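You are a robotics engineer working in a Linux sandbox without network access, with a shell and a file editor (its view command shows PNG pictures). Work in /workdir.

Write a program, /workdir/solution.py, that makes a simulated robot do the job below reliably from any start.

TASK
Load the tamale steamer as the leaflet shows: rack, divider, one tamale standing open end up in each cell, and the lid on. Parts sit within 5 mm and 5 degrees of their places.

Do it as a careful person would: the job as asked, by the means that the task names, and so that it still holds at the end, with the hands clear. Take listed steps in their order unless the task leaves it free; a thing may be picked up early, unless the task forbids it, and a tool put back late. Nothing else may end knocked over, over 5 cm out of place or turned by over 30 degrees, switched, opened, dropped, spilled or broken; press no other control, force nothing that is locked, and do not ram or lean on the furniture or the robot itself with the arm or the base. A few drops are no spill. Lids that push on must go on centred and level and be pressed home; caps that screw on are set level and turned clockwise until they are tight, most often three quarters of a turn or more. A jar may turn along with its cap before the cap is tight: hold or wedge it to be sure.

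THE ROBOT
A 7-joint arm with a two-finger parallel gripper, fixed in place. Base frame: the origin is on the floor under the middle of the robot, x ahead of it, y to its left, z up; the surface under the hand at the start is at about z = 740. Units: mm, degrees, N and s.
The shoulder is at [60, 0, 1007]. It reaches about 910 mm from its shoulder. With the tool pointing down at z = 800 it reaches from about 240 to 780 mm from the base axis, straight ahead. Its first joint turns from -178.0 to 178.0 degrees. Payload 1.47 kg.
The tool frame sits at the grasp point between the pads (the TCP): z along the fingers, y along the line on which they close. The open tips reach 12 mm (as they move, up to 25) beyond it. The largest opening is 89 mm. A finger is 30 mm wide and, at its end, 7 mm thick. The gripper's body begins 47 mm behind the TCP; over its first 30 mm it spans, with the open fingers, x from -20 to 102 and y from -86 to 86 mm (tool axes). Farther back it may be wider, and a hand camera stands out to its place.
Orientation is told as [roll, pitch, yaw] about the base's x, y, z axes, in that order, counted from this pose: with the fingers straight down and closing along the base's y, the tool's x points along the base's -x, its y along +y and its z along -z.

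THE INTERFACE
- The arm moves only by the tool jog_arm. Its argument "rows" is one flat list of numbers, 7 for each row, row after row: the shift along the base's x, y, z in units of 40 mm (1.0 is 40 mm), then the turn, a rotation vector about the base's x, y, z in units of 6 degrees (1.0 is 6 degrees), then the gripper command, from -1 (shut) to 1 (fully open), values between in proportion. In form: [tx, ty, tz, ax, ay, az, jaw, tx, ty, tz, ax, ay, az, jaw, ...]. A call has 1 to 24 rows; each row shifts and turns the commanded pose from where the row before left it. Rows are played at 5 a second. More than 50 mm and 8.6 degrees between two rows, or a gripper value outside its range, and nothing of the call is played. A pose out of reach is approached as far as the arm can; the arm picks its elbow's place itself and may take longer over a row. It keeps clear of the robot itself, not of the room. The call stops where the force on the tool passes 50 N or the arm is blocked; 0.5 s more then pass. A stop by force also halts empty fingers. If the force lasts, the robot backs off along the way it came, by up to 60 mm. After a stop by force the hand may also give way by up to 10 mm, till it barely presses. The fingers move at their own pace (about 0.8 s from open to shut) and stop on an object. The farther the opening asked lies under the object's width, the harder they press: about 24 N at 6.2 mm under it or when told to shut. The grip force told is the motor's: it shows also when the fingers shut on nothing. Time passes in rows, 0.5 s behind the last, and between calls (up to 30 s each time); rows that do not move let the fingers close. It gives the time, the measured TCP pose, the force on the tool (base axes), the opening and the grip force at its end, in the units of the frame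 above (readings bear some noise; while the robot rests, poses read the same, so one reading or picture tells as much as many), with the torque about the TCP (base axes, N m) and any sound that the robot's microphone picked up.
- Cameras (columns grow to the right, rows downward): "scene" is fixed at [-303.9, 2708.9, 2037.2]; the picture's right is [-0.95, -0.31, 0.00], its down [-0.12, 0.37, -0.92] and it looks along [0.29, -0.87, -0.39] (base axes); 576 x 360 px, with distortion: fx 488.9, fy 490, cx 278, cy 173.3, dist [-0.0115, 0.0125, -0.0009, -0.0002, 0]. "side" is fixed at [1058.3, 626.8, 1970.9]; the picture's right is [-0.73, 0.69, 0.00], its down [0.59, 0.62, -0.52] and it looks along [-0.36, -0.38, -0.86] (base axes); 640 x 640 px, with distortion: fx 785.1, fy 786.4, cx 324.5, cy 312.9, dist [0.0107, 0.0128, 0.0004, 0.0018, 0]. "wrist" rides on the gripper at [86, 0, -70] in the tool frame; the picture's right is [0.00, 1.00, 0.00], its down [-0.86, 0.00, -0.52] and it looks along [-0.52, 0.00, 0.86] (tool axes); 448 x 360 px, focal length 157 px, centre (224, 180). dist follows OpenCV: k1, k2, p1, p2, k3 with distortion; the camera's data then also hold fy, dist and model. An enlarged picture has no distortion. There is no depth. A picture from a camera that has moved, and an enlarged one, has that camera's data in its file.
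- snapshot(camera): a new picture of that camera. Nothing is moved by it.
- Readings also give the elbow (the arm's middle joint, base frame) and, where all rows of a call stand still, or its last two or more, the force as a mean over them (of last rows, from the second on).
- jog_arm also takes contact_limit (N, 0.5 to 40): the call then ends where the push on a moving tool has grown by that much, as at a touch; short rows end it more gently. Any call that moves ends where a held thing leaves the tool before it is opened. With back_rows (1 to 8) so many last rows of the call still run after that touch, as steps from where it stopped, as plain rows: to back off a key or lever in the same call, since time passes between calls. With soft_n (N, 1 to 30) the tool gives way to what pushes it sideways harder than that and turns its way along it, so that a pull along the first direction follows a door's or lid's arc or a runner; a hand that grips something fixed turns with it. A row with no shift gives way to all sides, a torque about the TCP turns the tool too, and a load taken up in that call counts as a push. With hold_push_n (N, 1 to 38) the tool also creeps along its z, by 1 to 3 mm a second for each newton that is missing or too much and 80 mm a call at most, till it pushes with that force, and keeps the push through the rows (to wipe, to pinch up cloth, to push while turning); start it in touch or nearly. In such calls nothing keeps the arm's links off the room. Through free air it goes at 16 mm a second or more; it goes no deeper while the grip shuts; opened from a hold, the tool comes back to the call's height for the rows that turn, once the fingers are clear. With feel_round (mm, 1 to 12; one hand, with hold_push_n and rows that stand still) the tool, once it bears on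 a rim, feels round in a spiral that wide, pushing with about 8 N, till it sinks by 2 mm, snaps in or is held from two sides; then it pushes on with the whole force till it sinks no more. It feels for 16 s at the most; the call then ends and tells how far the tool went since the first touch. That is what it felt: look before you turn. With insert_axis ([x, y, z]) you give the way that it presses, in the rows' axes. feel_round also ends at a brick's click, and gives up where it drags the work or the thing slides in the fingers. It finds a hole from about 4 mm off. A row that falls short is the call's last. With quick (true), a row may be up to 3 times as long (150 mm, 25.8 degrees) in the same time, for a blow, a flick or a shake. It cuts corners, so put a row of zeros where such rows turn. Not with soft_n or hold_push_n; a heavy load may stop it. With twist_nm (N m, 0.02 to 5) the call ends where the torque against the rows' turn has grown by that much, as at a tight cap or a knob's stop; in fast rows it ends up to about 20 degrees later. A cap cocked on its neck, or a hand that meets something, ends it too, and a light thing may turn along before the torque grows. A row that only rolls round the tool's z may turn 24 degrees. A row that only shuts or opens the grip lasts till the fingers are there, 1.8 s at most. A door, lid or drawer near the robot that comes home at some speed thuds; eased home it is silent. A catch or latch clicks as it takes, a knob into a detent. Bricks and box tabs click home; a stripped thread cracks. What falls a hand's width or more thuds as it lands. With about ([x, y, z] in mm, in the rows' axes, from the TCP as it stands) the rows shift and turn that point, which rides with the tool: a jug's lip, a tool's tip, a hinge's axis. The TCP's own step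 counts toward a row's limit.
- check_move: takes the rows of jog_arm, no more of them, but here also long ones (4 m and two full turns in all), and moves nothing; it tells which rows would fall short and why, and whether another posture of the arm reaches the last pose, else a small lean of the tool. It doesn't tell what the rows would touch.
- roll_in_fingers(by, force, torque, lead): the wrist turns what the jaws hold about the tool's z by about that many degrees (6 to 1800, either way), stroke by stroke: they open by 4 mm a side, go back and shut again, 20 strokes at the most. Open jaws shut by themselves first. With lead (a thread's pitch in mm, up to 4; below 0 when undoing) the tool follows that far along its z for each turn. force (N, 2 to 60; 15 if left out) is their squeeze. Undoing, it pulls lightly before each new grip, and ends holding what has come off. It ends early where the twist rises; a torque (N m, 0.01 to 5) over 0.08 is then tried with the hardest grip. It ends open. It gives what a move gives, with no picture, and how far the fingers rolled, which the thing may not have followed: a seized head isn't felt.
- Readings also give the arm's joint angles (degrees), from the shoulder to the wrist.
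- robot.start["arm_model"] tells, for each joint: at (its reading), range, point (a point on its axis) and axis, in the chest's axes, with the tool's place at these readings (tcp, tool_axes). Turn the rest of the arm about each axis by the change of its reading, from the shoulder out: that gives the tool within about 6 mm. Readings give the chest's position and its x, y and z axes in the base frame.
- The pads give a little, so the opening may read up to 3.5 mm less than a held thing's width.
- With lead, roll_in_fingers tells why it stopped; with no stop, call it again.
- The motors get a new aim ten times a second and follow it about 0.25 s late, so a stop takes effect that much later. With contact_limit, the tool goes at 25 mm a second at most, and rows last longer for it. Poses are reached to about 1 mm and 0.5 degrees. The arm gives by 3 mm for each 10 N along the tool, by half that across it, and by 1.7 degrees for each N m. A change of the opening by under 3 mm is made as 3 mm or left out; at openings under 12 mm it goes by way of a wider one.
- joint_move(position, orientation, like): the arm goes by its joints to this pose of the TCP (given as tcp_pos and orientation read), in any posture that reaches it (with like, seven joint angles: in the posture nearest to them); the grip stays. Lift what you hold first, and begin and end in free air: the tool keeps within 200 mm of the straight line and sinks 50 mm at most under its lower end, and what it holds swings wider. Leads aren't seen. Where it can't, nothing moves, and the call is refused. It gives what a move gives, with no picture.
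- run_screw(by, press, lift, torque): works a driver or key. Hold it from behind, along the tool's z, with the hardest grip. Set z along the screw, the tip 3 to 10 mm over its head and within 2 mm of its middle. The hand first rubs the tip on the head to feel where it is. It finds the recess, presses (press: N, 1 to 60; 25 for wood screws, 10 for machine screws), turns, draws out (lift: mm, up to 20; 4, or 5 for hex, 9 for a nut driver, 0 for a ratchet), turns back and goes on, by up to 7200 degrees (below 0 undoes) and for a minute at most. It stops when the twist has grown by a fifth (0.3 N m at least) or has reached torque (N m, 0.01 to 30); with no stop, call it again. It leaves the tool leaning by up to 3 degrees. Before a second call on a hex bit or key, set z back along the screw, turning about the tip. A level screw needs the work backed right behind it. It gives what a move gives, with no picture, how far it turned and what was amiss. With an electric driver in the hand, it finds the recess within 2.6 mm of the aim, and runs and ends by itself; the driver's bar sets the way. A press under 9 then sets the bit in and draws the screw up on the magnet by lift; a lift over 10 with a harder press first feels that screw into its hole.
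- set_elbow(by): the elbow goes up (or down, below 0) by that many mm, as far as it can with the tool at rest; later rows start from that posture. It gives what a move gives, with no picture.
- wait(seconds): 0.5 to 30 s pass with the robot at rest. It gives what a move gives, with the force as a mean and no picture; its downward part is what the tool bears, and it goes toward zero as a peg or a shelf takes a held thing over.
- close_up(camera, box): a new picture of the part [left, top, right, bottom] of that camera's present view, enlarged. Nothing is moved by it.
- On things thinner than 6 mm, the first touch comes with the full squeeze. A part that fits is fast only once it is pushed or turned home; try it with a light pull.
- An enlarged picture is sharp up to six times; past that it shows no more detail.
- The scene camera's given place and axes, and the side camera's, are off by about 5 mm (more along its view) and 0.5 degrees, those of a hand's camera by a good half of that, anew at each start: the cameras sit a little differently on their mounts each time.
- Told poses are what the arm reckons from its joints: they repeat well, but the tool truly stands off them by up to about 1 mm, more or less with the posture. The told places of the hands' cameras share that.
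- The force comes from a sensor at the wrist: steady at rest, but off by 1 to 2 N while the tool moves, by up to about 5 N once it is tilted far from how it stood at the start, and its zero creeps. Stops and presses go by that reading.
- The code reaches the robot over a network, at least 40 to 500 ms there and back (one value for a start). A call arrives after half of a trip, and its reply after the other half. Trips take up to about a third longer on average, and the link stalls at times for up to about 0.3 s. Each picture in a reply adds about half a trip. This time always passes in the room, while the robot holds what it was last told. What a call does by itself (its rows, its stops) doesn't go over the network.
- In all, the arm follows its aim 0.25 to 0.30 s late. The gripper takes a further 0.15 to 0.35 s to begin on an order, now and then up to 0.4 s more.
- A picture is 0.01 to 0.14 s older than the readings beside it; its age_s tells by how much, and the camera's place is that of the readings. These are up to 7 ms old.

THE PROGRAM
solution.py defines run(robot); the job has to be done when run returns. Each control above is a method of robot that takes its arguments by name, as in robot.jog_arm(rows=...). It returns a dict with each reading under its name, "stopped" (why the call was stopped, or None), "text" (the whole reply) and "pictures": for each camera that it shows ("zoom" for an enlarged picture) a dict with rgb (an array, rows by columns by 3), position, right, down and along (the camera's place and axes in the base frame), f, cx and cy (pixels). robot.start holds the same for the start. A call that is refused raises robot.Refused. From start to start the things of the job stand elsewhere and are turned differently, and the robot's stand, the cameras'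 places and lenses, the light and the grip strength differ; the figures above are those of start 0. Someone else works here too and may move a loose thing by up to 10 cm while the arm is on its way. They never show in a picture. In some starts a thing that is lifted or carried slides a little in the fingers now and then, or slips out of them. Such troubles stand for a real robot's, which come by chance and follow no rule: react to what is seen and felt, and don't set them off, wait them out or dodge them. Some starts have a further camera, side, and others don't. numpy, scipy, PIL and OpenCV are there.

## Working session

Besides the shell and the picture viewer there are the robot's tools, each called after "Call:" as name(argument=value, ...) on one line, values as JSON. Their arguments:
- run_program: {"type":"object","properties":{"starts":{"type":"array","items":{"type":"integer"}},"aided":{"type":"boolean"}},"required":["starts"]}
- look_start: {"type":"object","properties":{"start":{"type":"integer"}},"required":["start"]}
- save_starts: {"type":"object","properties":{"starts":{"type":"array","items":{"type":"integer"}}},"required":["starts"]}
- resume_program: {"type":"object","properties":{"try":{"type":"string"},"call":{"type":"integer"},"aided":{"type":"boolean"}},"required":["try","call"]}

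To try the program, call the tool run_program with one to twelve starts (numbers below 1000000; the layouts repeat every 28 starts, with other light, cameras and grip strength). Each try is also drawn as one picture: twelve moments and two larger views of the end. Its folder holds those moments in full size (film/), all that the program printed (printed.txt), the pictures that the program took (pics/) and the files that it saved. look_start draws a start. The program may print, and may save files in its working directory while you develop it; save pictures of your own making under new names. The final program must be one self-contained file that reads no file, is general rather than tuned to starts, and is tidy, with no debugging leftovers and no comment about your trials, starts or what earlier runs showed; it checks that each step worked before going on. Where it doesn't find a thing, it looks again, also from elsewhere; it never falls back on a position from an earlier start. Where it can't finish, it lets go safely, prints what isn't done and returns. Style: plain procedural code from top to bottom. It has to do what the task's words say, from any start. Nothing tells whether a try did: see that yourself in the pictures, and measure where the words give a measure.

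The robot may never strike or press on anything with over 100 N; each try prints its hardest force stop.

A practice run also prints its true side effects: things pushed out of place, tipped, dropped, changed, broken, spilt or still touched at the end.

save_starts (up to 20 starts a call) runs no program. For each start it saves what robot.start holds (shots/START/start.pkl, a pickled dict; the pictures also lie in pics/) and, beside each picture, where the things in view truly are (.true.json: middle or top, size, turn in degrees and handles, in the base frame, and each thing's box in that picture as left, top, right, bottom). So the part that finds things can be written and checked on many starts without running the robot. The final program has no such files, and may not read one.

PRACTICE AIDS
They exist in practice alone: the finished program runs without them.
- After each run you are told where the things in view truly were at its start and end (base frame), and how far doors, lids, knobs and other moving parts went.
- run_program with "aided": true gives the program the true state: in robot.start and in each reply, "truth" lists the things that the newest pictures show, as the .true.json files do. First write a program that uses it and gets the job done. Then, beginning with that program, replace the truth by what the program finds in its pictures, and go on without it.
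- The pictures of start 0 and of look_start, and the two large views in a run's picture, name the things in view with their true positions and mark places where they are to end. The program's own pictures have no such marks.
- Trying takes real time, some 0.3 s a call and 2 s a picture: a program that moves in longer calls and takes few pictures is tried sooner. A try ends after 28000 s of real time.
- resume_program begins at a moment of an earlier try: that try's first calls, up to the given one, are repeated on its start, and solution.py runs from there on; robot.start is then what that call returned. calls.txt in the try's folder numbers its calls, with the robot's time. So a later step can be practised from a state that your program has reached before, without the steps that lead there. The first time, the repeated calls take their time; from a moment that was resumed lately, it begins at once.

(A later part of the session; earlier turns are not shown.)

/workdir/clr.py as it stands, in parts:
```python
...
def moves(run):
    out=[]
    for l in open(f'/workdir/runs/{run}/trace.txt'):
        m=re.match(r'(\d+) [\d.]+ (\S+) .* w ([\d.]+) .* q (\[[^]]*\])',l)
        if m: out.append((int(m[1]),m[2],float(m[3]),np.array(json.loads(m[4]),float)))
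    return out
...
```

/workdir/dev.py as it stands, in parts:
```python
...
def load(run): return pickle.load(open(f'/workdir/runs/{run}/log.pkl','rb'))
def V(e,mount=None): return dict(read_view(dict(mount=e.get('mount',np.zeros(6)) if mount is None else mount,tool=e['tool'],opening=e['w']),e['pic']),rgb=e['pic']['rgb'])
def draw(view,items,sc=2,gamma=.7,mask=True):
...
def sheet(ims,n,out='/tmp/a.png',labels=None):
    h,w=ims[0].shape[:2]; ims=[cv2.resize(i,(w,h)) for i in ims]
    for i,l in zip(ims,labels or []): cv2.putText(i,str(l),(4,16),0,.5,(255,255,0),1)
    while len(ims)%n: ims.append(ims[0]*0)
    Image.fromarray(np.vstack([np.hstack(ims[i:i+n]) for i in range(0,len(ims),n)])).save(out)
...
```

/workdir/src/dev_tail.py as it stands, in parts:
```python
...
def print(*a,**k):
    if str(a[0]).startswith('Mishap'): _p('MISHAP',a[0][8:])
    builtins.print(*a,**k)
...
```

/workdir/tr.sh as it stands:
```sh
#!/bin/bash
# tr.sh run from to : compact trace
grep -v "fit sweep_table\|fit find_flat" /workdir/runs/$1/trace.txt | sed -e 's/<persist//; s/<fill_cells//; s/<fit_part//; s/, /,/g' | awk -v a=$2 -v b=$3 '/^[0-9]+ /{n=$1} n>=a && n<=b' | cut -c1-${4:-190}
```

Call:
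run_program(starts=[84,85,86,87,89,90], aided=true)

```text
start 84: the program ran to its end; ended at 2462 s after 1664 calls; force stops 0; side effects: none; picture: runs/028_start84/film.png
truly, at the start (base frame, mm): steamer pot middle [524.0, 69.0, 819.0], turned -2.0 degrees; steamer rack middle [436.0, -146.0, 814.0], turned -96.0 degrees; steamer divider middle [703.0, -171.0, 796.0], turned -70.0 degrees; husk tamale middle [414.0, 470.0, 768.0], turned -85.0 degrees; husk tamale middle [420.0, 392.0, 768.0], turned -85.0 degrees; husk tamale middle [427.0, 314.0, 768.0], turned -85.0 degrees; husk tamale middle [434.0, 237.0, 768.0], turned -85.0 degrees; husk tamale middle [564.0, 444.0, 768.0], turned -85.0 degrees; husk tamale middle [571.0, 366.0, 768.0], turned -85.0 degrees; husk tamale middle [578.0, 288.0, 768.0], turned -85.0 degrees; steamer lid middle [480.0, -446.0, 766.0], turned 140.0 degrees
truly, at the end (base frame, mm): steamer pot middle [524.0, 69.0, 819.0], turned -2.0 degrees; steamer rack middle [523.0, 68.0, 818.0], turned -1.0 degrees; steamer divider middle [521.0, 71.0, 826.0], turned -53.0 degrees; husk tamale middle [465.0, 104.0, 828.0], turned 153.0 degrees; husk tamale middle [500.0, 133.0, 828.0], turned 101.0 degrees; husk tamale middle [561.0, 111.0, 825.0], turned -60.0 degrees; husk tamale middle [589.0, 67.0, 827.0], turned -2.0 degrees; husk tamale middle [406.0, 475.0, 809.0], turned -133.0 degrees; husk tamale middle [483.0, 66.0, 876.0], turned -74.0 degrees; husk tamale middle [466.0, 34.0, 826.0], turned -151.0 degrees; steamer lid middle [480.0, -446.0, 766.0], turned 140.0 degrees; tamale board middle [499.0, 360.0, 746.0], turned -85.0 degrees
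Mishap: the divider is not where it should be.
DROP tamale 94
Mishap: dropped.
Mishap: the tamale doesn't go down into its place.
Mishap: the tamale can't be taken as it lies.
Mishap: the tamale doesn't go down into its place.
DROP tamale 40
Mishap: dropped.
Mishap: the tamale is not where it should be.
Mishap: the tamale doesn't go down into its place.
Mishap: the tamale doesn't go down into its place.
Mishap: the tamale is not where it should be.
Mishap: the fingers touched something on their way to the tamale.
Mishap: the tamale doesn't go down into its place.
Mishap: the fingers touched something on their way to the tamale.
Stopped, as it went wrong too often. Not done: tamales, lid.

start 85: the program ran to its end; ended at 1285 s after 843 calls; force stops 0; side effects: none; picture: runs/028_start85/film.png
truly, at the start (base frame, mm): steamer pot middle [580.0, 2.0, 819.0], turned -3.0 degrees; steamer rack middle [527.0, -213.0, 814.0], turned -91.0 degrees; steamer divider middle [758.0, -236.0, 796.0], turned -84.0 degrees; husk tamale middle [520.0, 416.0, 768.0], turned -94.0 degrees; husk tamale middle [514.0, 338.0, 768.0], turned -94.0 degrees; husk tamale middle [508.0, 261.0, 768.0], turned -94.0 degrees; husk tamale middle [502.0, 183.0, 768.0], turned -94.0 degrees; husk tamale middle [664.0, 366.0, 768.0], turned -94.0 degrees; husk tamale middle [659.0, 289.0, 768.0], turned -94.0 degrees; husk tamale middle [653.0, 211.0, 768.0], turned -94.0 degrees; steamer lid middle [509.0, -453.0, 766.0], turned -11.0 degrees
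truly, at the end (base frame, mm): steamer pot middle [581.0, 2.0, 819.0], turned -3.0 degrees; steamer rack middle [581.0, 2.0, 818.0], turned -3.0 degrees; steamer divider middle [579.0, 6.0, 826.0], turned -55.0 degrees; husk tamale middle [525.0, 31.0, 827.0], turned 153.0 degrees; husk tamale middle [570.0, 66.0, 827.0], turned 101.0 degrees; husk tamale middle [623.0, 49.0, 827.0], turned 49.0 degrees; husk tamale middle [644.0, -2.0, 827.0], turned -3.0 degrees; husk tamale middle [664.0, 366.0, 768.0], turned -94.0 degrees; husk tamale middle [659.0, 289.0, 768.0], turned -94.0 degrees; husk tamale middle [613.0, -60.0, 827.0], turned 143.0 degrees; steamer lid middle [509.0, -453.0, 766.0], turned -11.0 degrees; tamale board middle [586.0, 294.0, 746.0], turned -94.0 degrees
Mishap: the rack slipped out of the fingers.
Mishap: the tamale slipped out of the fingers.
DROP tamale 108
Mishap: dropped.
Mishap: the arm was stopped on its way.
DROP tamale 39
Mishap: dropped.
Mishap: the tamale is not where it should be.
Mishap: the tamale is not where it should be.
Mishap: the tamale doesn't go down into its place.
Mishap: the tamale is not where it should be.
Mishap: the tamale is not where it should be.
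Mishap: the tamale is not where it should be.
Mishap: the tamale is not where it should be.
Mishap: the tamale is not where it should be.
Stopped, as it went wrong too often. Not done: tamales, lid.

start 86: the program ran to its end; ended at 1716 s after 1114 calls; force stops 0; side effects: none; picture: runs/028_start86/film.png
truly, at the start (base frame, mm): steamer pot middle [425.0, 7.0, 819.0], turned -1.0 degrees; steamer rack middle [365.0, -202.0, 814.0], turned -180.0 degrees; steamer divider middle [725.0, -187.0, 796.0], turned 77.0 degrees; husk tamale middle [357.0, 447.0, 768.0], turned -83.0 degrees; husk tamale middle [367.0, 370.0, 768.0], turned -83.0 degrees; husk tamale middle [377.0, 292.0, 768.0], turned -83.0 degrees; husk tamale middle [386.0, 215.0, 768.0], turned -83.0 degrees; husk tamale middle [509.0, 427.0, 768.0], turned -83.0 degrees; husk tamale middle [519.0, 349.0, 768.0], turned -83.0 degrees; husk tamale middle [528.0, 272.0, 768.0], turned -83.0 degrees; steamer lid middle [414.0, -483.0, 766.0], turned -42.0 degrees
truly, at the end (base frame, mm): steamer pot middle [425.0, 7.0, 819.0], turned -1.0 degrees; steamer rack middle [425.0, 6.0, 818.0], turned 178.0 degrees; steamer divider middle [427.0, 2.0, 826.0], turned 103.0 degrees; husk tamale middle [368.0, 36.0, 827.0], turned 152.0 degrees; husk tamale middle [413.0, 71.0, 827.0], turned 101.0 degrees; husk tamale middle [466.0, 56.0, 827.0], turned 50.0 degrees; husk tamale middle [488.0, 5.0, 827.0], turned -1.0 degrees; husk tamale middle [462.0, -45.0, 827.0], turned -52.0 degrees; husk tamale middle [408.0, -55.0, 827.0], turned -104.0 degrees; husk tamale middle [382.0, -19.0, 829.0], turned 33.0 degrees; steamer lid middle [414.0, -483.0, 766.0], turned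 -42.0 degrees
Mishap: the rack is not where it should be.
DROP tamale 87
Mishap: dropped.
Mishap: the tamale is not in the fingers as it should be.
Mishap: the tamale is not in the fingers as it should be.
Mishap: the tamale slipped out of the fingers.
Mishap: the tamale is not in the fingers as it should be.
Mishap: the tamale is not in the fingers as it should be.
DROP tamale 61
Mishap: dropped.
Mishap: the tamale doesn't go down into its place.
Mishap: the fingers touched something on their way to the tamale.
Mishap: the tamale can't be taken as it lies.
Mishap: no tamale is left that can be taken.
Mishap: no tamale is left that can be taken.
Stopped, as it went wrong too often. Not done: tamales, lid.

start 87: the program ran to its end; ended at 1727 s after 1152 calls; force stops 0; side effects: none; picture: runs/028_start87/film.png
truly, at the start (base frame, mm): steamer pot middle [612.0, 110.0, 819.0], turned -4.0 degrees; steamer rack middle [496.0, -119.0, 814.0], turned -169.0 degrees; steamer divider middle [754.0, -118.0, 796.0], turned 91.0 degrees; husk tamale middle [490.0, 543.0, 768.0], turned -89.0 degrees; husk tamale middle [492.0, 465.0, 768.0], turned -89.0 degrees; husk tamale middle [493.0, 387.0, 768.0], turned -89.0 degrees; husk tamale middle [495.0, 309.0, 768.0], turned -89.0 degrees; husk tamale middle [639.0, 506.0, 768.0], turned -89.0 degrees; husk tamale middle [641.0, 428.0, 768.0], turned -89.0 degrees; husk tamale middle [642.0, 350.0, 768.0], turned -89.0 degrees; steamer lid middle [581.0, -371.0, 766.0], turned -17.0 degrees
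truly, at the end (base frame, mm): steamer pot middle [612.0, 110.0, 819.0], turned -4.0 degrees; steamer rack middle [613.0, 110.0, 818.0], turned 176.0 degrees; steamer divider middle [615.0, 106.0, 826.0], turned 100.0 degrees; husk tamale middle [603.0, 171.0, 827.0], turned 100.0 degrees; husk tamale middle [656.0, 156.0, 827.0], turned 48.0 degrees; husk tamale middle [676.0, 106.0, 827.0], turned -3.0 degrees; husk tamale middle [639.0, 506.0, 768.0], turned -89.0 degrees; husk tamale middle [587.0, 84.0, 858.0], turned -175.0 degrees; husk tamale middle [549.0, 138.0, 828.0], turned 132.0 degrees; tamale board middle [568.0, 427.0, 746.0], turned -89.0 degrees
DROP tamale 107
Mishap: dropped.
DROP tamale 45
Mishap: dropped.
Mishap: the tamale is not in the fingers as it should be.
Mishap: the tamale can't be taken as it lies.
Mishap: the tamale is not where it should be.
Mishap: the tamale is not where it should be.
Mishap: the fingers touched something on their way to the tamale.
Mishap: the tamale is not where it should be.
Mishap: the tamale is not where it should be.
Mishap: the tamale can't be taken as it lies.
Mishap: the tamale can't be taken as it lies.
Mishap: the tamale is not in the fingers as it should be.
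Stopped, as it went wrong too often. Not done: tamales, lid.

start 89: the program ran to its end; ended at 1906 s after 1267 calls; force stops 0; side effects: steamer tamale on the floor; picture: runs/028_start89/film.png
truly, at the start (base frame, mm): steamer pot middle [492.0, 63.0, 819.0], turned -5.0 degrees; steamer rack middle [362.0, -199.0, 814.0], turned -88.0 degrees; steamer divider middle [673.0, -176.0, 796.0], turned -73.0 degrees; husk tamale middle [363.0, 482.0, 768.0], turned -84.0 degrees; husk tamale middle [371.0, 404.0, 768.0], turned -84.0 degrees; husk tamale middle [380.0, 327.0, 768.0], turned -84.0 degrees; husk tamale middle [388.0, 249.0, 768.0], turned -84.0 degrees; husk tamale middle [514.0, 459.0, 768.0], turned -84.0 degrees; husk tamale middle [523.0, 381.0, 768.0], turned -84.0 degrees; husk tamale middle [531.0, 304.0, 768.0], turned -84.0 degrees; steamer lid middle [607.0, -454.0, 766.0], turned 11.0 degrees
truly, at the end (base frame, mm): steamer pot middle [492.0, 63.0, 819.0], turned -5.0 degrees; steamer rack middle [491.0, 61.0, 818.0], turned -4.0 degrees; steamer divider middle [488.0, 64.0, 826.0], turned -60.0 degrees; husk tamale middle [-278.0, 585.0, 16.0], turned 48.0 degrees; husk tamale middle [568.0, 268.0, 769.0], turned -69.0 degrees; husk tamale middle [532.0, 96.0, 825.0], turned -8.0 degrees; husk tamale middle [554.0, 55.0, 827.0], turned -5.0 degrees; husk tamale middle [514.0, 459.0, 768.0], turned -84.0 degrees; husk tamale middle [445.0, 315.0, 768.0], turned -177.0 degrees; husk tamale middle [536.0, 305.0, 768.0], turned -69.0 degrees; steamer lid middle [607.0, -454.0, 766.0], turned 11.0 degrees; tamale board middle [450.0, 373.0, 746.0], turned -84.0 degrees; steamer leaflet middle [786.0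, 399.0, 873.0], turned -89.0 degrees
DROP tamale 91
Mishap: dropped.
Mishap: the tamale doesn't go down into its place.
Mishap: the tamale is not where it should be.
Mishap: the tamale doesn't go down into its place.
Mishap: the tamale doesn't go down into its place.
Mishap: the arm was stopped on its way.
Mishap: the tamale doesn't go down into its place.
Mishap: the tamale slipped out of the fingers.
Mishap: the tamale doesn't go down into its place.
Mishap: the tamale doesn't go down into its place.
Mishap: the tamale is not in the fingers as it should be.
Mishap: the tamale is not in the fingers as it should be.
Stopped, as it went wrong too often. Not done: tamales, lid.

start 90: the program ran to its end; ended at 3414 s after 1919 calls; force stops 0; side effects: none; picture: runs/028_start90/film.png
truly, at the start (base frame, mm): steamer pot middle [493.0, 49.0, 819.0], turned -5.0 degrees; steamer rack middle [398.0, -212.0, 814.0], turned 15.0 degrees; steamer divider middle [643.0, -170.0, 796.0], turned -175.0 degrees; husk tamale middle [424.0, 465.0, 768.0], turned -91.0 degrees; husk tamale middle [423.0, 387.0, 768.0], turned -91.0 degrees; husk tamale middle [421.0, 309.0, 768.0], turned -91.0 degrees; husk tamale middle [420.0, 231.0, 768.0], turned -91.0 degrees; husk tamale middle [571.0, 424.0, 768.0], turned -91.0 degrees; husk tamale middle [570.0, 346.0, 768.0], turned -91.0 degrees; husk tamale middle [569.0, 268.0, 768.0], turned -91.0 degrees; steamer lid middle [491.0, -481.0, 766.0], turned 4.0 degrees; tamale board middle [497.0, 347.0, 746.0], turned -91.0 degrees
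truly, at the end (base frame, mm): steamer pot middle [493.0, 49.0, 819.0], turned -5.0 degrees; steamer rack middle [493.0, 49.0, 818.0], turned -5.0 degrees; steamer divider middle [497.0, 50.0, 826.0], turned -158.0 degrees; husk tamale middle [490.0, 115.0, 828.0], turned 95.0 degrees; husk tamale middle [538.0, 94.0, 827.0], turned 46.0 degrees; husk tamale middle [632.0, 163.0, 757.0], turned 98.0 degrees; husk tamale middle [557.0, 41.0, 827.0], turned -5.0 degrees; husk tamale middle [461.0, 470.0, 809.0], turned 135.0 degrees; husk tamale middle [463.0, 70.0, 857.0], turned -177.0 degrees; husk tamale middle [428.0, 75.0, 828.0], turned 134.0 degrees; steamer lid middle [491.0, -481.0, 766.0], turned 4.0 degrees; tamale board middle [497.0, 347.0, 746.0], turned -91.0 degrees; steamer leaflet middle [845.0, 229.0, 873.0], turned -91.0 degrees
DROP tamale 108
Mishap: dropped.
DROP tamale 68
Mishap: dropped.
Mishap: the tamale can't be gripped gently.
Mishap: the fingers touched something on their way to the tamale.
Mishap: the fingers touched something on their way to the tamale.
Mishap: the tamale can't be gripped gently.
Mishap: the tamale is not where it should be.
Mishap: the tamale has moved.
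Mishap: the tamale has moved.
Mishap: the tamale is not in the fingers as it should be.
Mishap: the tamale is not where it should be.
Mishap: the tamale has moved.
Stopped, as it went wrong too often. Not done: tamales, lid.
```

```bash
cd /workdir; cat tq.sh tm.sh dev.py; ls runs/028_start84 runs/028_start84/film
```

```text
#!/bin/bash
# tq.sh run from to [width]: trace without surveys
./tr.sh $1 $2 $3 400 | grep -v 'fit look_into_pot\|travel<survey\|travel<view\|PIC.*survey\|fit_closely deck\|back_off<back_off\|PIC.*look_from_two' | sed -e 's/ cmd [0-9.]*//' | cut -c1-${4:-150}
#!/bin/bash
# tm.sh run pattern before after
./tq.sh $1 0 9999 260 | grep -B${3:-5} -A${4:-2} "MISHAP.*$2" | sed -e 's/ q \[[-0-9,]*\]//; s/ [0-9.]*s$//' | cut -c1-${5:-170}
import pickle, time, glob, sys
from PIL import Image
import numpy as np
np.set_printoptions(precision=2,suppress=True,linewidth=170)
for _f in sorted(glob.glob('/workdir/src/[0-9]*.py')): exec(compile(open(_f).read(),_f,'exec'))
inv=np.linalg.inv
def truth_things(truth):
    out={}; k=0
    for t in truth:
        x,y,z=t['centre']; yaw=t['yaw']; n=t['name'].split()[-1]; f=t['foot_top_z'][0]
        if n=='tamale': out[f'tamale {k}']=upright(x,y,z,yaw)@turn('x',-t['tilt']); k+=1
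        elif n=='divider': out[n]=upright(x,y,f,yaw+180)@shift(-4.35,0,0)
        elif n=='leaflet': out[n]=upright(x,y,f,yaw+90)@shift(-96.5,0,0)
        elif n=='board': out[n]=upright(x,y,f,yaw+90)
        elif n in('pot','rack','lid'): out[n]=upright(x,y,f,yaw)
    return out
def near(T,P): return min([v for k,v in T.items() if 'tamale' in k],key=lambda v:np.linalg.norm(v[:3,3]-P[:3,3]))
def load(run): return pickle.load(open(f'/workdir/runs/{run}/log.pkl','rb'))
def V(e,mount=None): return dict(read_view(dict(mount=e.get('mount',np.zeros(6)) if mount is None else mount,tool=e['tool'],opening=e['w']),e['pic']),rgb=e['pic']['rgb'])
def draw(view,items,sc=2,gamma=.7,mask=True):
    im=cv2.resize((255*(view['rgb']/255.)**gamma).astype(np.uint8),None,fx=sc,fy=sc,interpolation=cv2.INTER_CUBIC)
    if mask:
        for c in cv2.findContours(cv2.resize(view['free'],None,fx=sc,fy=sc).astype(np.uint8),cv2.RETR_LIST,cv2.CHAIN_APPROX_SIMPLE)[0]: cv2.polylines(im,[c],True,(255,0,255),1)
    for it in items:
        kind,pose=it[:2]; col=it[2] if len(it)>2 else (0,255,0)
        p=(project(view,outline(view,kind,pose))+.5+.5j)*sc-.5-.5j
        for a,b in p:
            a,b=a+(b-a)*.2,a+(b-a)*.8
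            if max(abs(a),abs(b))<1e4: cv2.line(im,(int(a.real*16),int(a.imag*16)),(int(b.real*16),int(b.imag*16)),col,1,cv2.LINE_AA,4)
    return im
def sheet(ims,n,out='/tmp/a.png',labels=None):
    h,w=ims[0].shape[:2]; ims=[cv2.resize(i,(w,h)) for i in ims]
    for i,l in zip(ims,labels or []): cv2.putText(i,str(l),(4,16),0,.5,(255,255,0),1)
    while len(ims)%n: ims.append(ims[0]*0)
    Image.fromarray(np.vstack([np.hstack(ims[i:i+n]) for i in range(0,len(ims),n)])).save(out)
def diff(A,B):
    D=inv(B)@A; return np.r_[D[:3,3],Rotation.from_matrix(D[:3,:3]).as_rotvec(degrees=True)]
def all_truth(run):
    T={}
    for e in load(run)[:4][::-1]: T.update({k:v for k,v in truth_things(e['truth']).items() if 'tamale' not in k})
    st=int(run.split('start')[1])%28
    for f in glob.glob(f'/workdir/shots/{st}/pics/*.true.json'):
        import json; j=json.load(open(f)); j=j if isinstance(j,list) else j.get('things',[])
        for k,v in truth_things([t for t in j if t['name'].split()[-1] in('board','leaflet')]).items(): T.setdefault(k,v)
    return T
RUNS=['009_start8','009_start1','010_start2']+[r.split('/')[-1] for r in sorted(glob.glob('/workdir/runs/011_*'))]
def cal_run(run):
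    E=[e for e in load(run) if e['tag']=='rack']; views=[V(e) for e in E]; R=truth_things(E[0]['truth'])['rack']
    fits=[best_fit([v],'rack',[R@turn('z',a) for a in(-2,0,2)],grid(9,1.5),np.diag([5,5,5,1,1,3.]),keep=1,blur=1)[0] for v in views]
    m,p,r=calibrate({},views,fits); return m,diff(p,R),r
def fit_consts(kind,names,groups,freedom,reaches=(4,3,2,2,1.5,1.5)):
    G=globals(); x=np.array([G[n] for n in names],float); x0=x.copy(); n=len(x)
    def setp(x): G.update(zip(names,x))
    for reach in reaches:
        A=np.eye(n)*.3; b=(x0-x)*.3; tot=[]
        for g in groups:
            setp(x); g[1]=refine(g[0],kind,g[1],freedom,(reach+2,reach)); H=np.zeros((n+len(freedom),)*2); H[n:,n:]=np.eye(len(freedom)); h=np.zeros(len(H))
            for v in g[0]:
                setp(x); pc=outline_from(v,kind,g[1]); m0,n0=pieces_in_view(v,apply(g[1],pc)); o,w=edge_offsets(v,m0,n0,reach); J=[]; tot.append([w.mean(),np.sqrt((w*o**2).sum()/(w.sum()+1e-9))])
                for i in range(n):
                    setp(x+.01*np.eye(n)[i]); m,_=pieces_in_view(v,apply(g[1],outline_from(v,kind,g[1]))); J.append(((m-m0)/n0).real/.01 if len(m)==len(m0) else 0*o)
                for f in freedom: J.append(((pieces_in_view(v,apply(nudge(g[1],f/100),pc))[0]-m0)/n0).real*100)
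                J=np.array(J); H+=J*w@J.T; h+=J@(w*o)
            K=H[:n,n:]@inv(H[n:,n:]); A+=H[:n,:n]-K@H[n:,:n]; b+=h[:n]-K@h[n:]
        x=x+np.linalg.solve(A,b)
    setp(x); print(kind,dict(zip(names,x.round(2).tolist())),np.mean(tot,0),np.sqrt(np.diag(inv(A))))
def true_fallen(kind,views,truth):
    t=[t for t in truth if t['name'].split()[-1]==kind][0]; shape={'rack':'deck'}.get(kind,kind)
    mid=(4.35 if kind=='divider' else 0,0,t['size'][2]/2)
    G=[shift(*t['centre'])@turn('z',a)@turn('y',t['tilt'])@turn('z',r)@shift(*-np.array(mid)) for a in range(0,360,5) for r in (np.arange(0,360,12) if kind=='divider' else [0])]
    return best_fit(views,shape,G,grid(2,2),ANY_WAY,keep=6)
def world_of(run,i=-1):
    e=load(run)[i]; st=pickle.load(open('/workdir/shots/%d/start.pkl'%(int(run.split('start')[1])%28),'rb'))
    e0=[x for x in load(run) if all(k in x['things'] for k in HOLDS)][0]
    return dict(arm=read_arm_model(st),things=dict(e['things']),places={k:e0['things'][k] for k in HOLDS},packed=list(e['packed']),opening=88.8,held=None,white=e['white'],mount=e['mount'])
runs/028_start84:
calls.txt
film
film.png
log.pkl
pics
printed.txt
solution.py
trace.txt

runs/028_start84/film:
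00_0s.png
01_48s.png
02_133s.png
03_213s.png
04_332s.png
05_636s.png
06_785s.png
07_1075s.png
08_1322s.png
09_1632s.png
10_2231s.png
11_2462s.png
```

View /workdir/runs/028_start84/film.png

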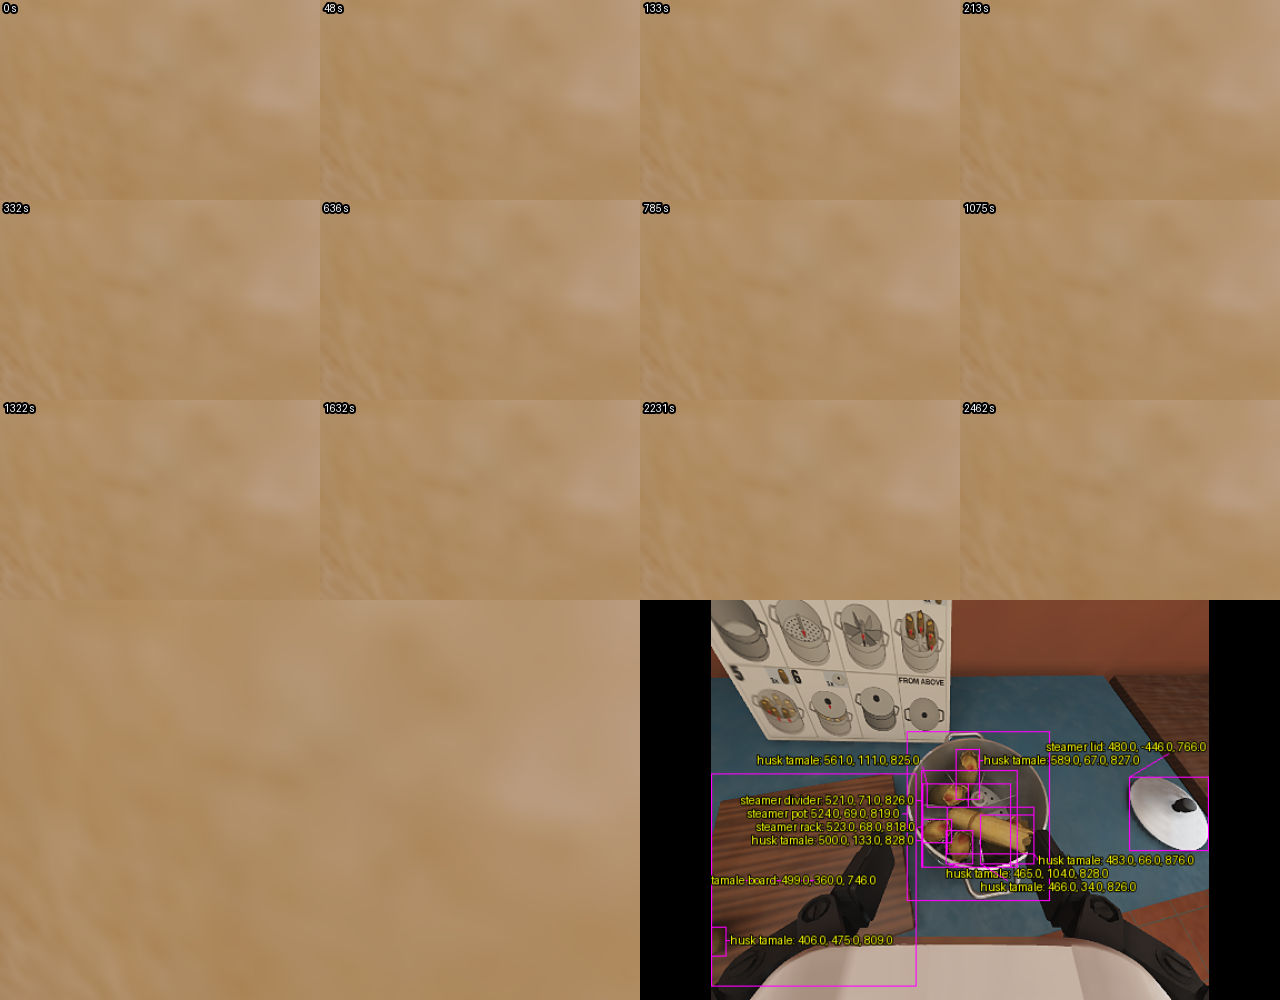

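```bash
cd /workdir; cat > tt.sh <<'EOF'
#!/bin/bash
# tt.sh run : only tamale-level events after first DROP
awk '/^DROP/{f=1} f' runs/$1/trace.txt | grep 'DROP\|MISHAP\|plan \|fit find_stray\|fit inspect \|fit inspect_grip\|lower<\|PIC.*inspect<\|fit look_into_pot tamale q 0.[3-9]' | sed -e 's/ q \[[-0-9, ]*\]//; s/ [0-9.]*s$//; s/ cmd [0-9.]*//; s/, /,/g' | cut -c1-${2:-140}
EOF
chmod +x tt.sh; ./tt.sh 028_start84 | head -70
```

```text
DROP tamale 94
MISHAP dropped.
    fit look_into_pot tamale q 0.57 [590.1,67.3,827.0] err [1.1,1.3,-0.0] yaw 2.3 tilt 0.0/0
    fit find_stray_tamales tamale q 0.45 [564.1,112.5,823.1] err [1.1,0.5,-2.9] yaw -3.0 tilt 22.6/27
    fit find_stray_tamales tamale q 0.57 [563.5,113.1,822.3] err [0.5,1.1,-3.7] yaw -1.5 tilt 27.1/27
    plan tamale 15 ([419.0,355.0,809.0],'tilt',0,'lean',70)
257 PIC 50 inspect<move<fill_cells
    fit inspect tamale q 0.63 [421.4,392.5,768.7] err [1.4,0.5,0.7] yaw 0.1 tilt 90.2/90
    plan tamale 15 ([419.0,355.0,809.0],'tilt',0,'lean',70)
261 PIC 51 inspect<take_hold<pick_up
    fit inspect tamale q 0.58 [421.4,392.1,769.0] err [1.4,0.1,1.0] yaw 0.2 tilt 90.1/90
    fit inspect_grip tamale q 0.38 [418.7,355.0,858.9] err [-0.3,1.0,2.9] yaw 0.1 tilt 0.2/0
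    fit inspect_grip tamale q 0.50 [419.2,354.7,856.9] err [0.2,0.7,0.9] yaw 0.0 tilt 0.4/0
271 390.8 jog<lower<put_down [407.8,361.0,825.2] [0.5,70.4,155.3] F [0.0,0.0,-0.7] w 44.9 5.4 
272 392.9 jog<lower<put_down [407.9,361.2,819.5] [0.4,70.4,155.2] F [-0.1,0.0,-0.1] w 44.9 5.1 stopped in row 7: the force on the tool chang
    plan tamale 15 ([566.0,119.0,827.0],'tilt',0,'lean',0)
279 PIC 53 inspect<move<fill_cells
    fit inspect tamale q 0.47 [420.8,354.4,809.0] err [0.8,0.4,0.0] yaw -0.1 tilt 0.0/0
    plan tamale 15 ([566.0,119.0,827.0],'tilt',0,'lean',0)
283 PIC 54 inspect<take_hold<pick_up
    fit inspect tamale q 0.32 [420.4,355.0,809.0] err [0.4,1.0,0.0] yaw 2.2 tilt 0.0/0
    fit inspect_grip tamale q 0.46 [565.8,120.4,975.2] err [-0.2,0.4,0.2] yaw 0.5 tilt 0.6/1
    fit inspect_grip tamale q 0.47 [566.4,121.1,976.4] err [0.4,1.1,1.4] yaw 0.5 tilt 0.2/1
297 427.7 jog<lower<put_down [566.3,119.5,962.5] [-0.2,-0.3,-130.5] F [-0.1,-0.1,-0.8] w 30.4 5.9 stopped in row 9: the force on the tool ch
    fit inspect_grip tamale q 0.30 [565.6,119.2,975.2] err [-1.4,0.2,1.2] yaw -0.0 tilt 0.2/3
    fit inspect_grip tamale q 0.42 [565.4,119.5,974.4] err [-1.6,0.5,0.4] yaw -0.0 tilt 4.3/3
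302 433.7 jog<lower<put_down [569.3,122.8,960.7] [-0.1,-5.5,-130.1] F [0.5,-0.3,-0.9] w 30.4 6.1 stopped in row 9: the force on the tool cha
    fit inspect_grip tamale q 0.29 [565.7,119.0,974.9] err [-2.3,-1.0,0.9] yaw -0.2 tilt 0.1/2
    fit inspect_grip tamale q 0.37 [566.3,119.9,974.5] err [-1.7,-0.1,0.5] yaw -0.2 tilt 3.4/2
307 439.8 jog<lower<put_down [569.7,123.3,961.4] [-0.2,-9.0,-130.2] F [-0.2,-0.4,-1.3] w 30.4 5.9 stopped in row 9: the force on the tool ch
MISHAP the tamale doesn't go down into its place.
    fit inspect_grip tamale q 0.30 [421.0,353.6,859.3] err [2.0,2.6,0.3] yaw -0.0 tilt 0.1/3
    fit inspect_grip tamale q 0.41 [421.1,352.9,859.3] err [2.1,1.9,0.3] yaw -0.1 tilt 2.1/3
320 455.6 jog<lower<put_down [416.6,349.1,860.5] [-0.7,-11.0,65.3] F [0.1,-0.1,-0.7] w 30.4 6.5 
321 457.6 jog<lower<put_down [416.5,349.3,854.2] [-0.7,-11.0,65.3] F [-0.1,-0.4,0.2] w 30.4 6.0 stopped in row 7: the force on the tool chan
    fit look_into_pot tamale q 0.56 [588.7,65.1,827.0] err [0.7,0.1,-0.0] yaw -1.5 tilt 0.0/0
    fit find_stray_tamales tamale q 0.60 [417.6,353.1,811.3] err [0.6,0.1,2.3] yaw -2.4 tilt 0.7/0
    fit find_stray_tamales tamale q 0.61 [417.6,352.9,810.1] err [0.6,-0.1,1.1] yaw -1.9 tilt 0.6/0
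    fit find_stray_tamales tamale q 0.61 [417.9,352.6,809.0] err [0.9,-0.4,0.0] yaw -1.5 tilt 0.0/0
    fit find_stray_tamales tamale q 0.34 [546.5,100.8,827.2] err [-14.5,-11.2,2.2] yaw 59.3 tilt 0.5/29
    fit find_stray_tamales tamale q 0.37 [546.1,101.1,827.4] err [-14.9,-10.9,2.4] yaw 38.7 tilt 177.8/29
    plan tamale 27 None
    plan tamale 25 ([589.0,68.0,827.0],'tilt',0,'lean',0)
382 PIC 71 inspect<move<fill_cells
    fit inspect tamale q 0.43 [587.3,65.6,827.0] err [-0.7,0.6,-0.0] yaw -0.8 tilt 0.0/0
    plan tamale 25 ([589.0,68.0,827.0],'tilt',0,'lean',0)
    fit inspect_grip tamale q 0.41 [588.6,69.0,975.3] err [-0.4,1.0,0.3] yaw -0.9 tilt 0.7/0
    fit inspect_grip tamale q 0.45 [589.5,69.0,976.5] err [0.5,1.0,1.5] yaw -0.9 tilt 0.7/0
392 565.9 jog<lower<put_down [589.1,68.0,878.5] [-0.2,-0.9,178.1] F [0.0,-0.1,-0.9] w 30.8 4.5 
393 568.1 jog<lower<put_down [589.1,68.0,871.8] [-0.2,-0.9,178.1] F [-0.1,0.3,0.0] w 30.8 4.0 stopped in row 8: the force on the tool change
396 PIC 74 inspect<move<fill_cells
    fit inspect tamale q 0.42 [589.0,68.3,827.0] err [-0.0,1.3,-0.0] yaw 0.0 tilt 0.0/0
    plan tamale 27 ([417.0,274.0,775.0],'tilt',90,'lean',140)
401 PIC 75 inspect<move<fill_cells
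    fit inspect tamale q 0.44 [550.5,108.6,827.7] err [-10.5,-3.4,2.7] yaw 38.1 tilt 172.1/29
    plan tamale 27 None
MISHAP the tamale can't be taken as it lies.
    fit look_into_pot tamale q 0.58 [590.1,68.7,827.0] err [1.1,1.7,-0.0] yaw 4.0 tilt 0.0/0
    fit find_stray_tamales tamale q 0.47 [419.0,352.8,800.8] err [2.0,-0.2,-8.2] yaw 7.4 tilt 0.6/0
    fit find_stray_tamales tamale q 0.57 [418.7,353.0,793.9] err [1.7,0.0,-15.1] yaw 5.2 tilt 178.5/0
    fit find_stray_tamales tamale q 0.39 [569.2,67.6,834.2] err [-19.8,0.6,7.2] yaw 4.2 tilt 21.6/0
    fit find_stray_tamales tamale q 0.38 [569.4,67.8,837.1] err [-19.6,0.8,10.1] yaw 4.9 tilt 21.2/0
    plan tamale 32 ([589.0,68.0,827.0],'tilt',0,'lean',0)
456 PIC 85 inspect<move<fill_cells
    fit inspect tamale q 0.36 [589.0,68.8,827.0] err [-0.0,1.8,-0.0] yaw -0.5 tilt 0.0/0
    plan tamale 33 ([406.0,394.0,770.0],'tilt',90,'lean',120)
464 PIC 86 inspect<move<fill_cells
    fit inspect tamale q 0.39 [420.2,352.9,793.5] err [3.2,-0.1,-15.5] yaw 5.4 tilt 174.7/0
    plan tamale 33 ([406.0,394.0,770.0],'tilt',90,'lean',120)
    fit inspect_grip tamale q 0.12 [405.3,394.0,820.6] err [15.3,2.0,-4.4] yaw -178.9 tilt 90.3/85
```

```bash
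cd /workdir; export OMP_NUM_THREADS=1 OPENBLAS_NUM_THREADS=1; cat > /tmp/v.py <<'EOF'
exec(open('dev.py').read())
import re
ims=[];lab=[]
for st in (84,85,86,87,89,90):
    run=f'028_start{st}'; L=load(run); T=open(f'runs/{run}/trace.txt').read().split('\n')
    for i,l in enumerate(T):
        if l.startswith('DROP'):
            k=[int(x.split()[2]) for x in T[i:] if 'PIC' in x and 'look_into_pot' in x][:1]
            for j in k:
                e=L[j]; ims.append(draw(V(e),[],1,.6,False)); lab.append(f'{st} {l[12:]} #{j}')
                pot=[t for t in e['truth'] if t['name'].endswith('pot')][0]['centre']
                print(st,l,j,[(np.round(np.subtract(t['centre'],[pot[0],pot[1],740])).astype(int).tolist(),t['yaw'],t['tilt']) for t in e['truth'] if t['name'].endswith('tamale') and np.hypot(*np.subtract(t['centre'],pot)[:2])<200 and t['tilt']>3])
print(ims[0].shape); sheet(ims,4,labels=lab)
print([t for t in e['truth'] if t['name'].endswith('tamale')][0])
EOF
python3 /tmp/v.py
```

```text
84 DROP tamale 94 46 [([39, 43, 86], -55.0, 27)]
84 DROP tamale 40 138 [([-22, 64, 88], 101.0, 12), ([39, 41, 85], -59.0, 29), ([-43, 9, 160], -87.0, 73)]
85 DROP tamale 108 57 []
85 DROP tamale 39 106 [([32, -62, 87], 144.0, 180)]
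86 DROP tamale 87 43 []
86 DROP tamale 61 115 []
87 DROP tamale 107 39 [([22, 115, 19], 75.0, 90)]
87 DROP tamale 45 81 [([22, 115, 19], 75.0, 90), ([-28, -15, 118], 173.0, 91), ([-61, 25, 88], 143.0, 7)]
89 DROP tamale 91 39 [([40, 33, 88], 2.0, 23)]
90 DROP tamale 108 39 [([139, 114, 17], 98.0, 90)]
90 DROP tamale 68 73 [([-2, 66, 88], 96.0, 6), ([139, 114, 17], 98.0, 90), ([-29, 20, 118], -176.0, 91), ([-63, 26, 88], 138.0, 10)]
(360, 448, 3)
{'name': 'husk tamale', 'centre': [491.0, 115.0, 828.0], 'size': [47.0, 33.0, 114.0], 'yaw': 96.0, 'tilt': 6, 'foot_top_z': [769.0, 886.0]}
```

View /tmp/a.png

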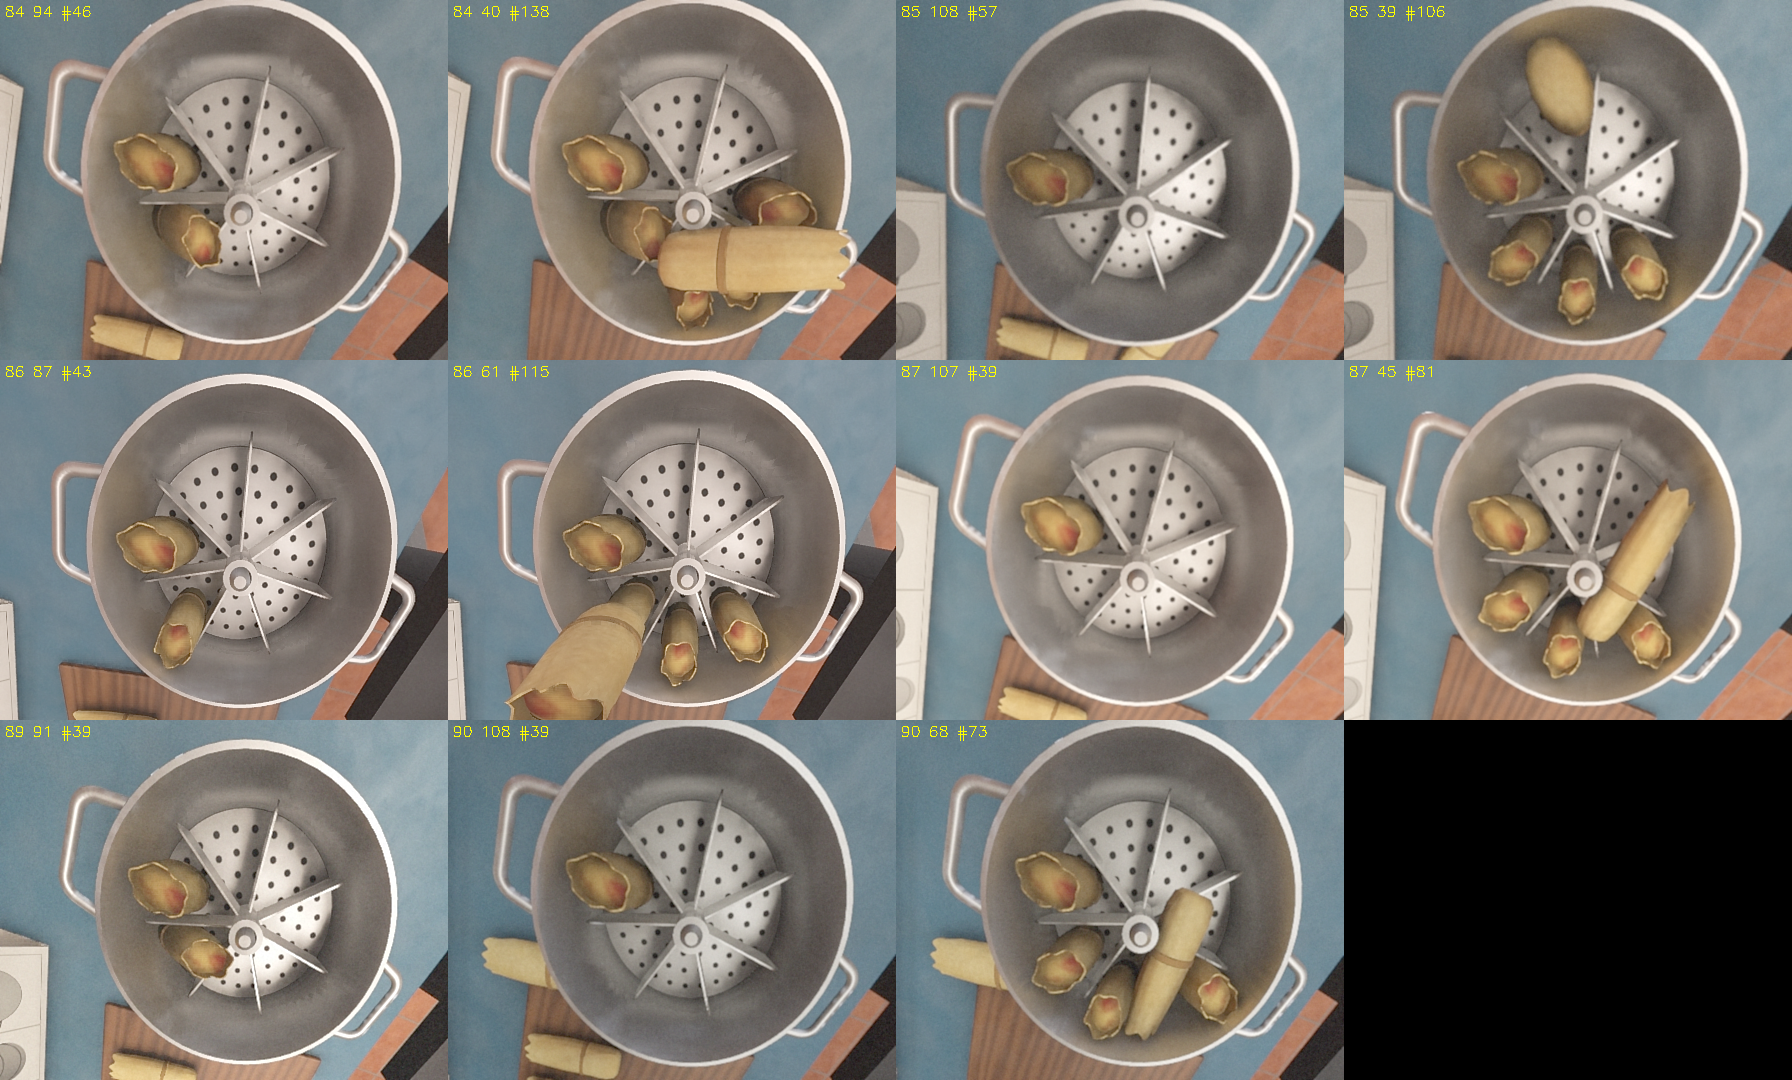

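```bash
cd /workdir; export OMP_NUM_THREADS=1 OPENBLAS_NUM_THREADS=1; cat > /tmp/v.py <<'EOF'
exec(open('dev.py').read())
ims=[];lab=[]
for st,j in ((84,46),(84,139),(85,106),(90,74)):
    e=load(f'028_start{st}')[j]; v=V(e); ims.append(draw(v,[],1,.6,False)); lab.append(f'{st} {e["white"]:.2f}')
    y=np.clip((v['yellow']-e['white'])/0.6*255,0,255).astype(np.uint8); ims.append(cv2.applyColorMap(y,cv2.COLORMAP_JET)[...,::-1].copy()); lab.append('')
    ed=v['edges']; ims.append(np.dstack([np.clip(np.linalg.norm(ed,axis=2)*255,0,255).astype(np.uint8)]*3)); lab.append('')
sheet(ims,3,labels=lab)
EOF
python3 /tmp/v.py
```

```text
(no output)
```

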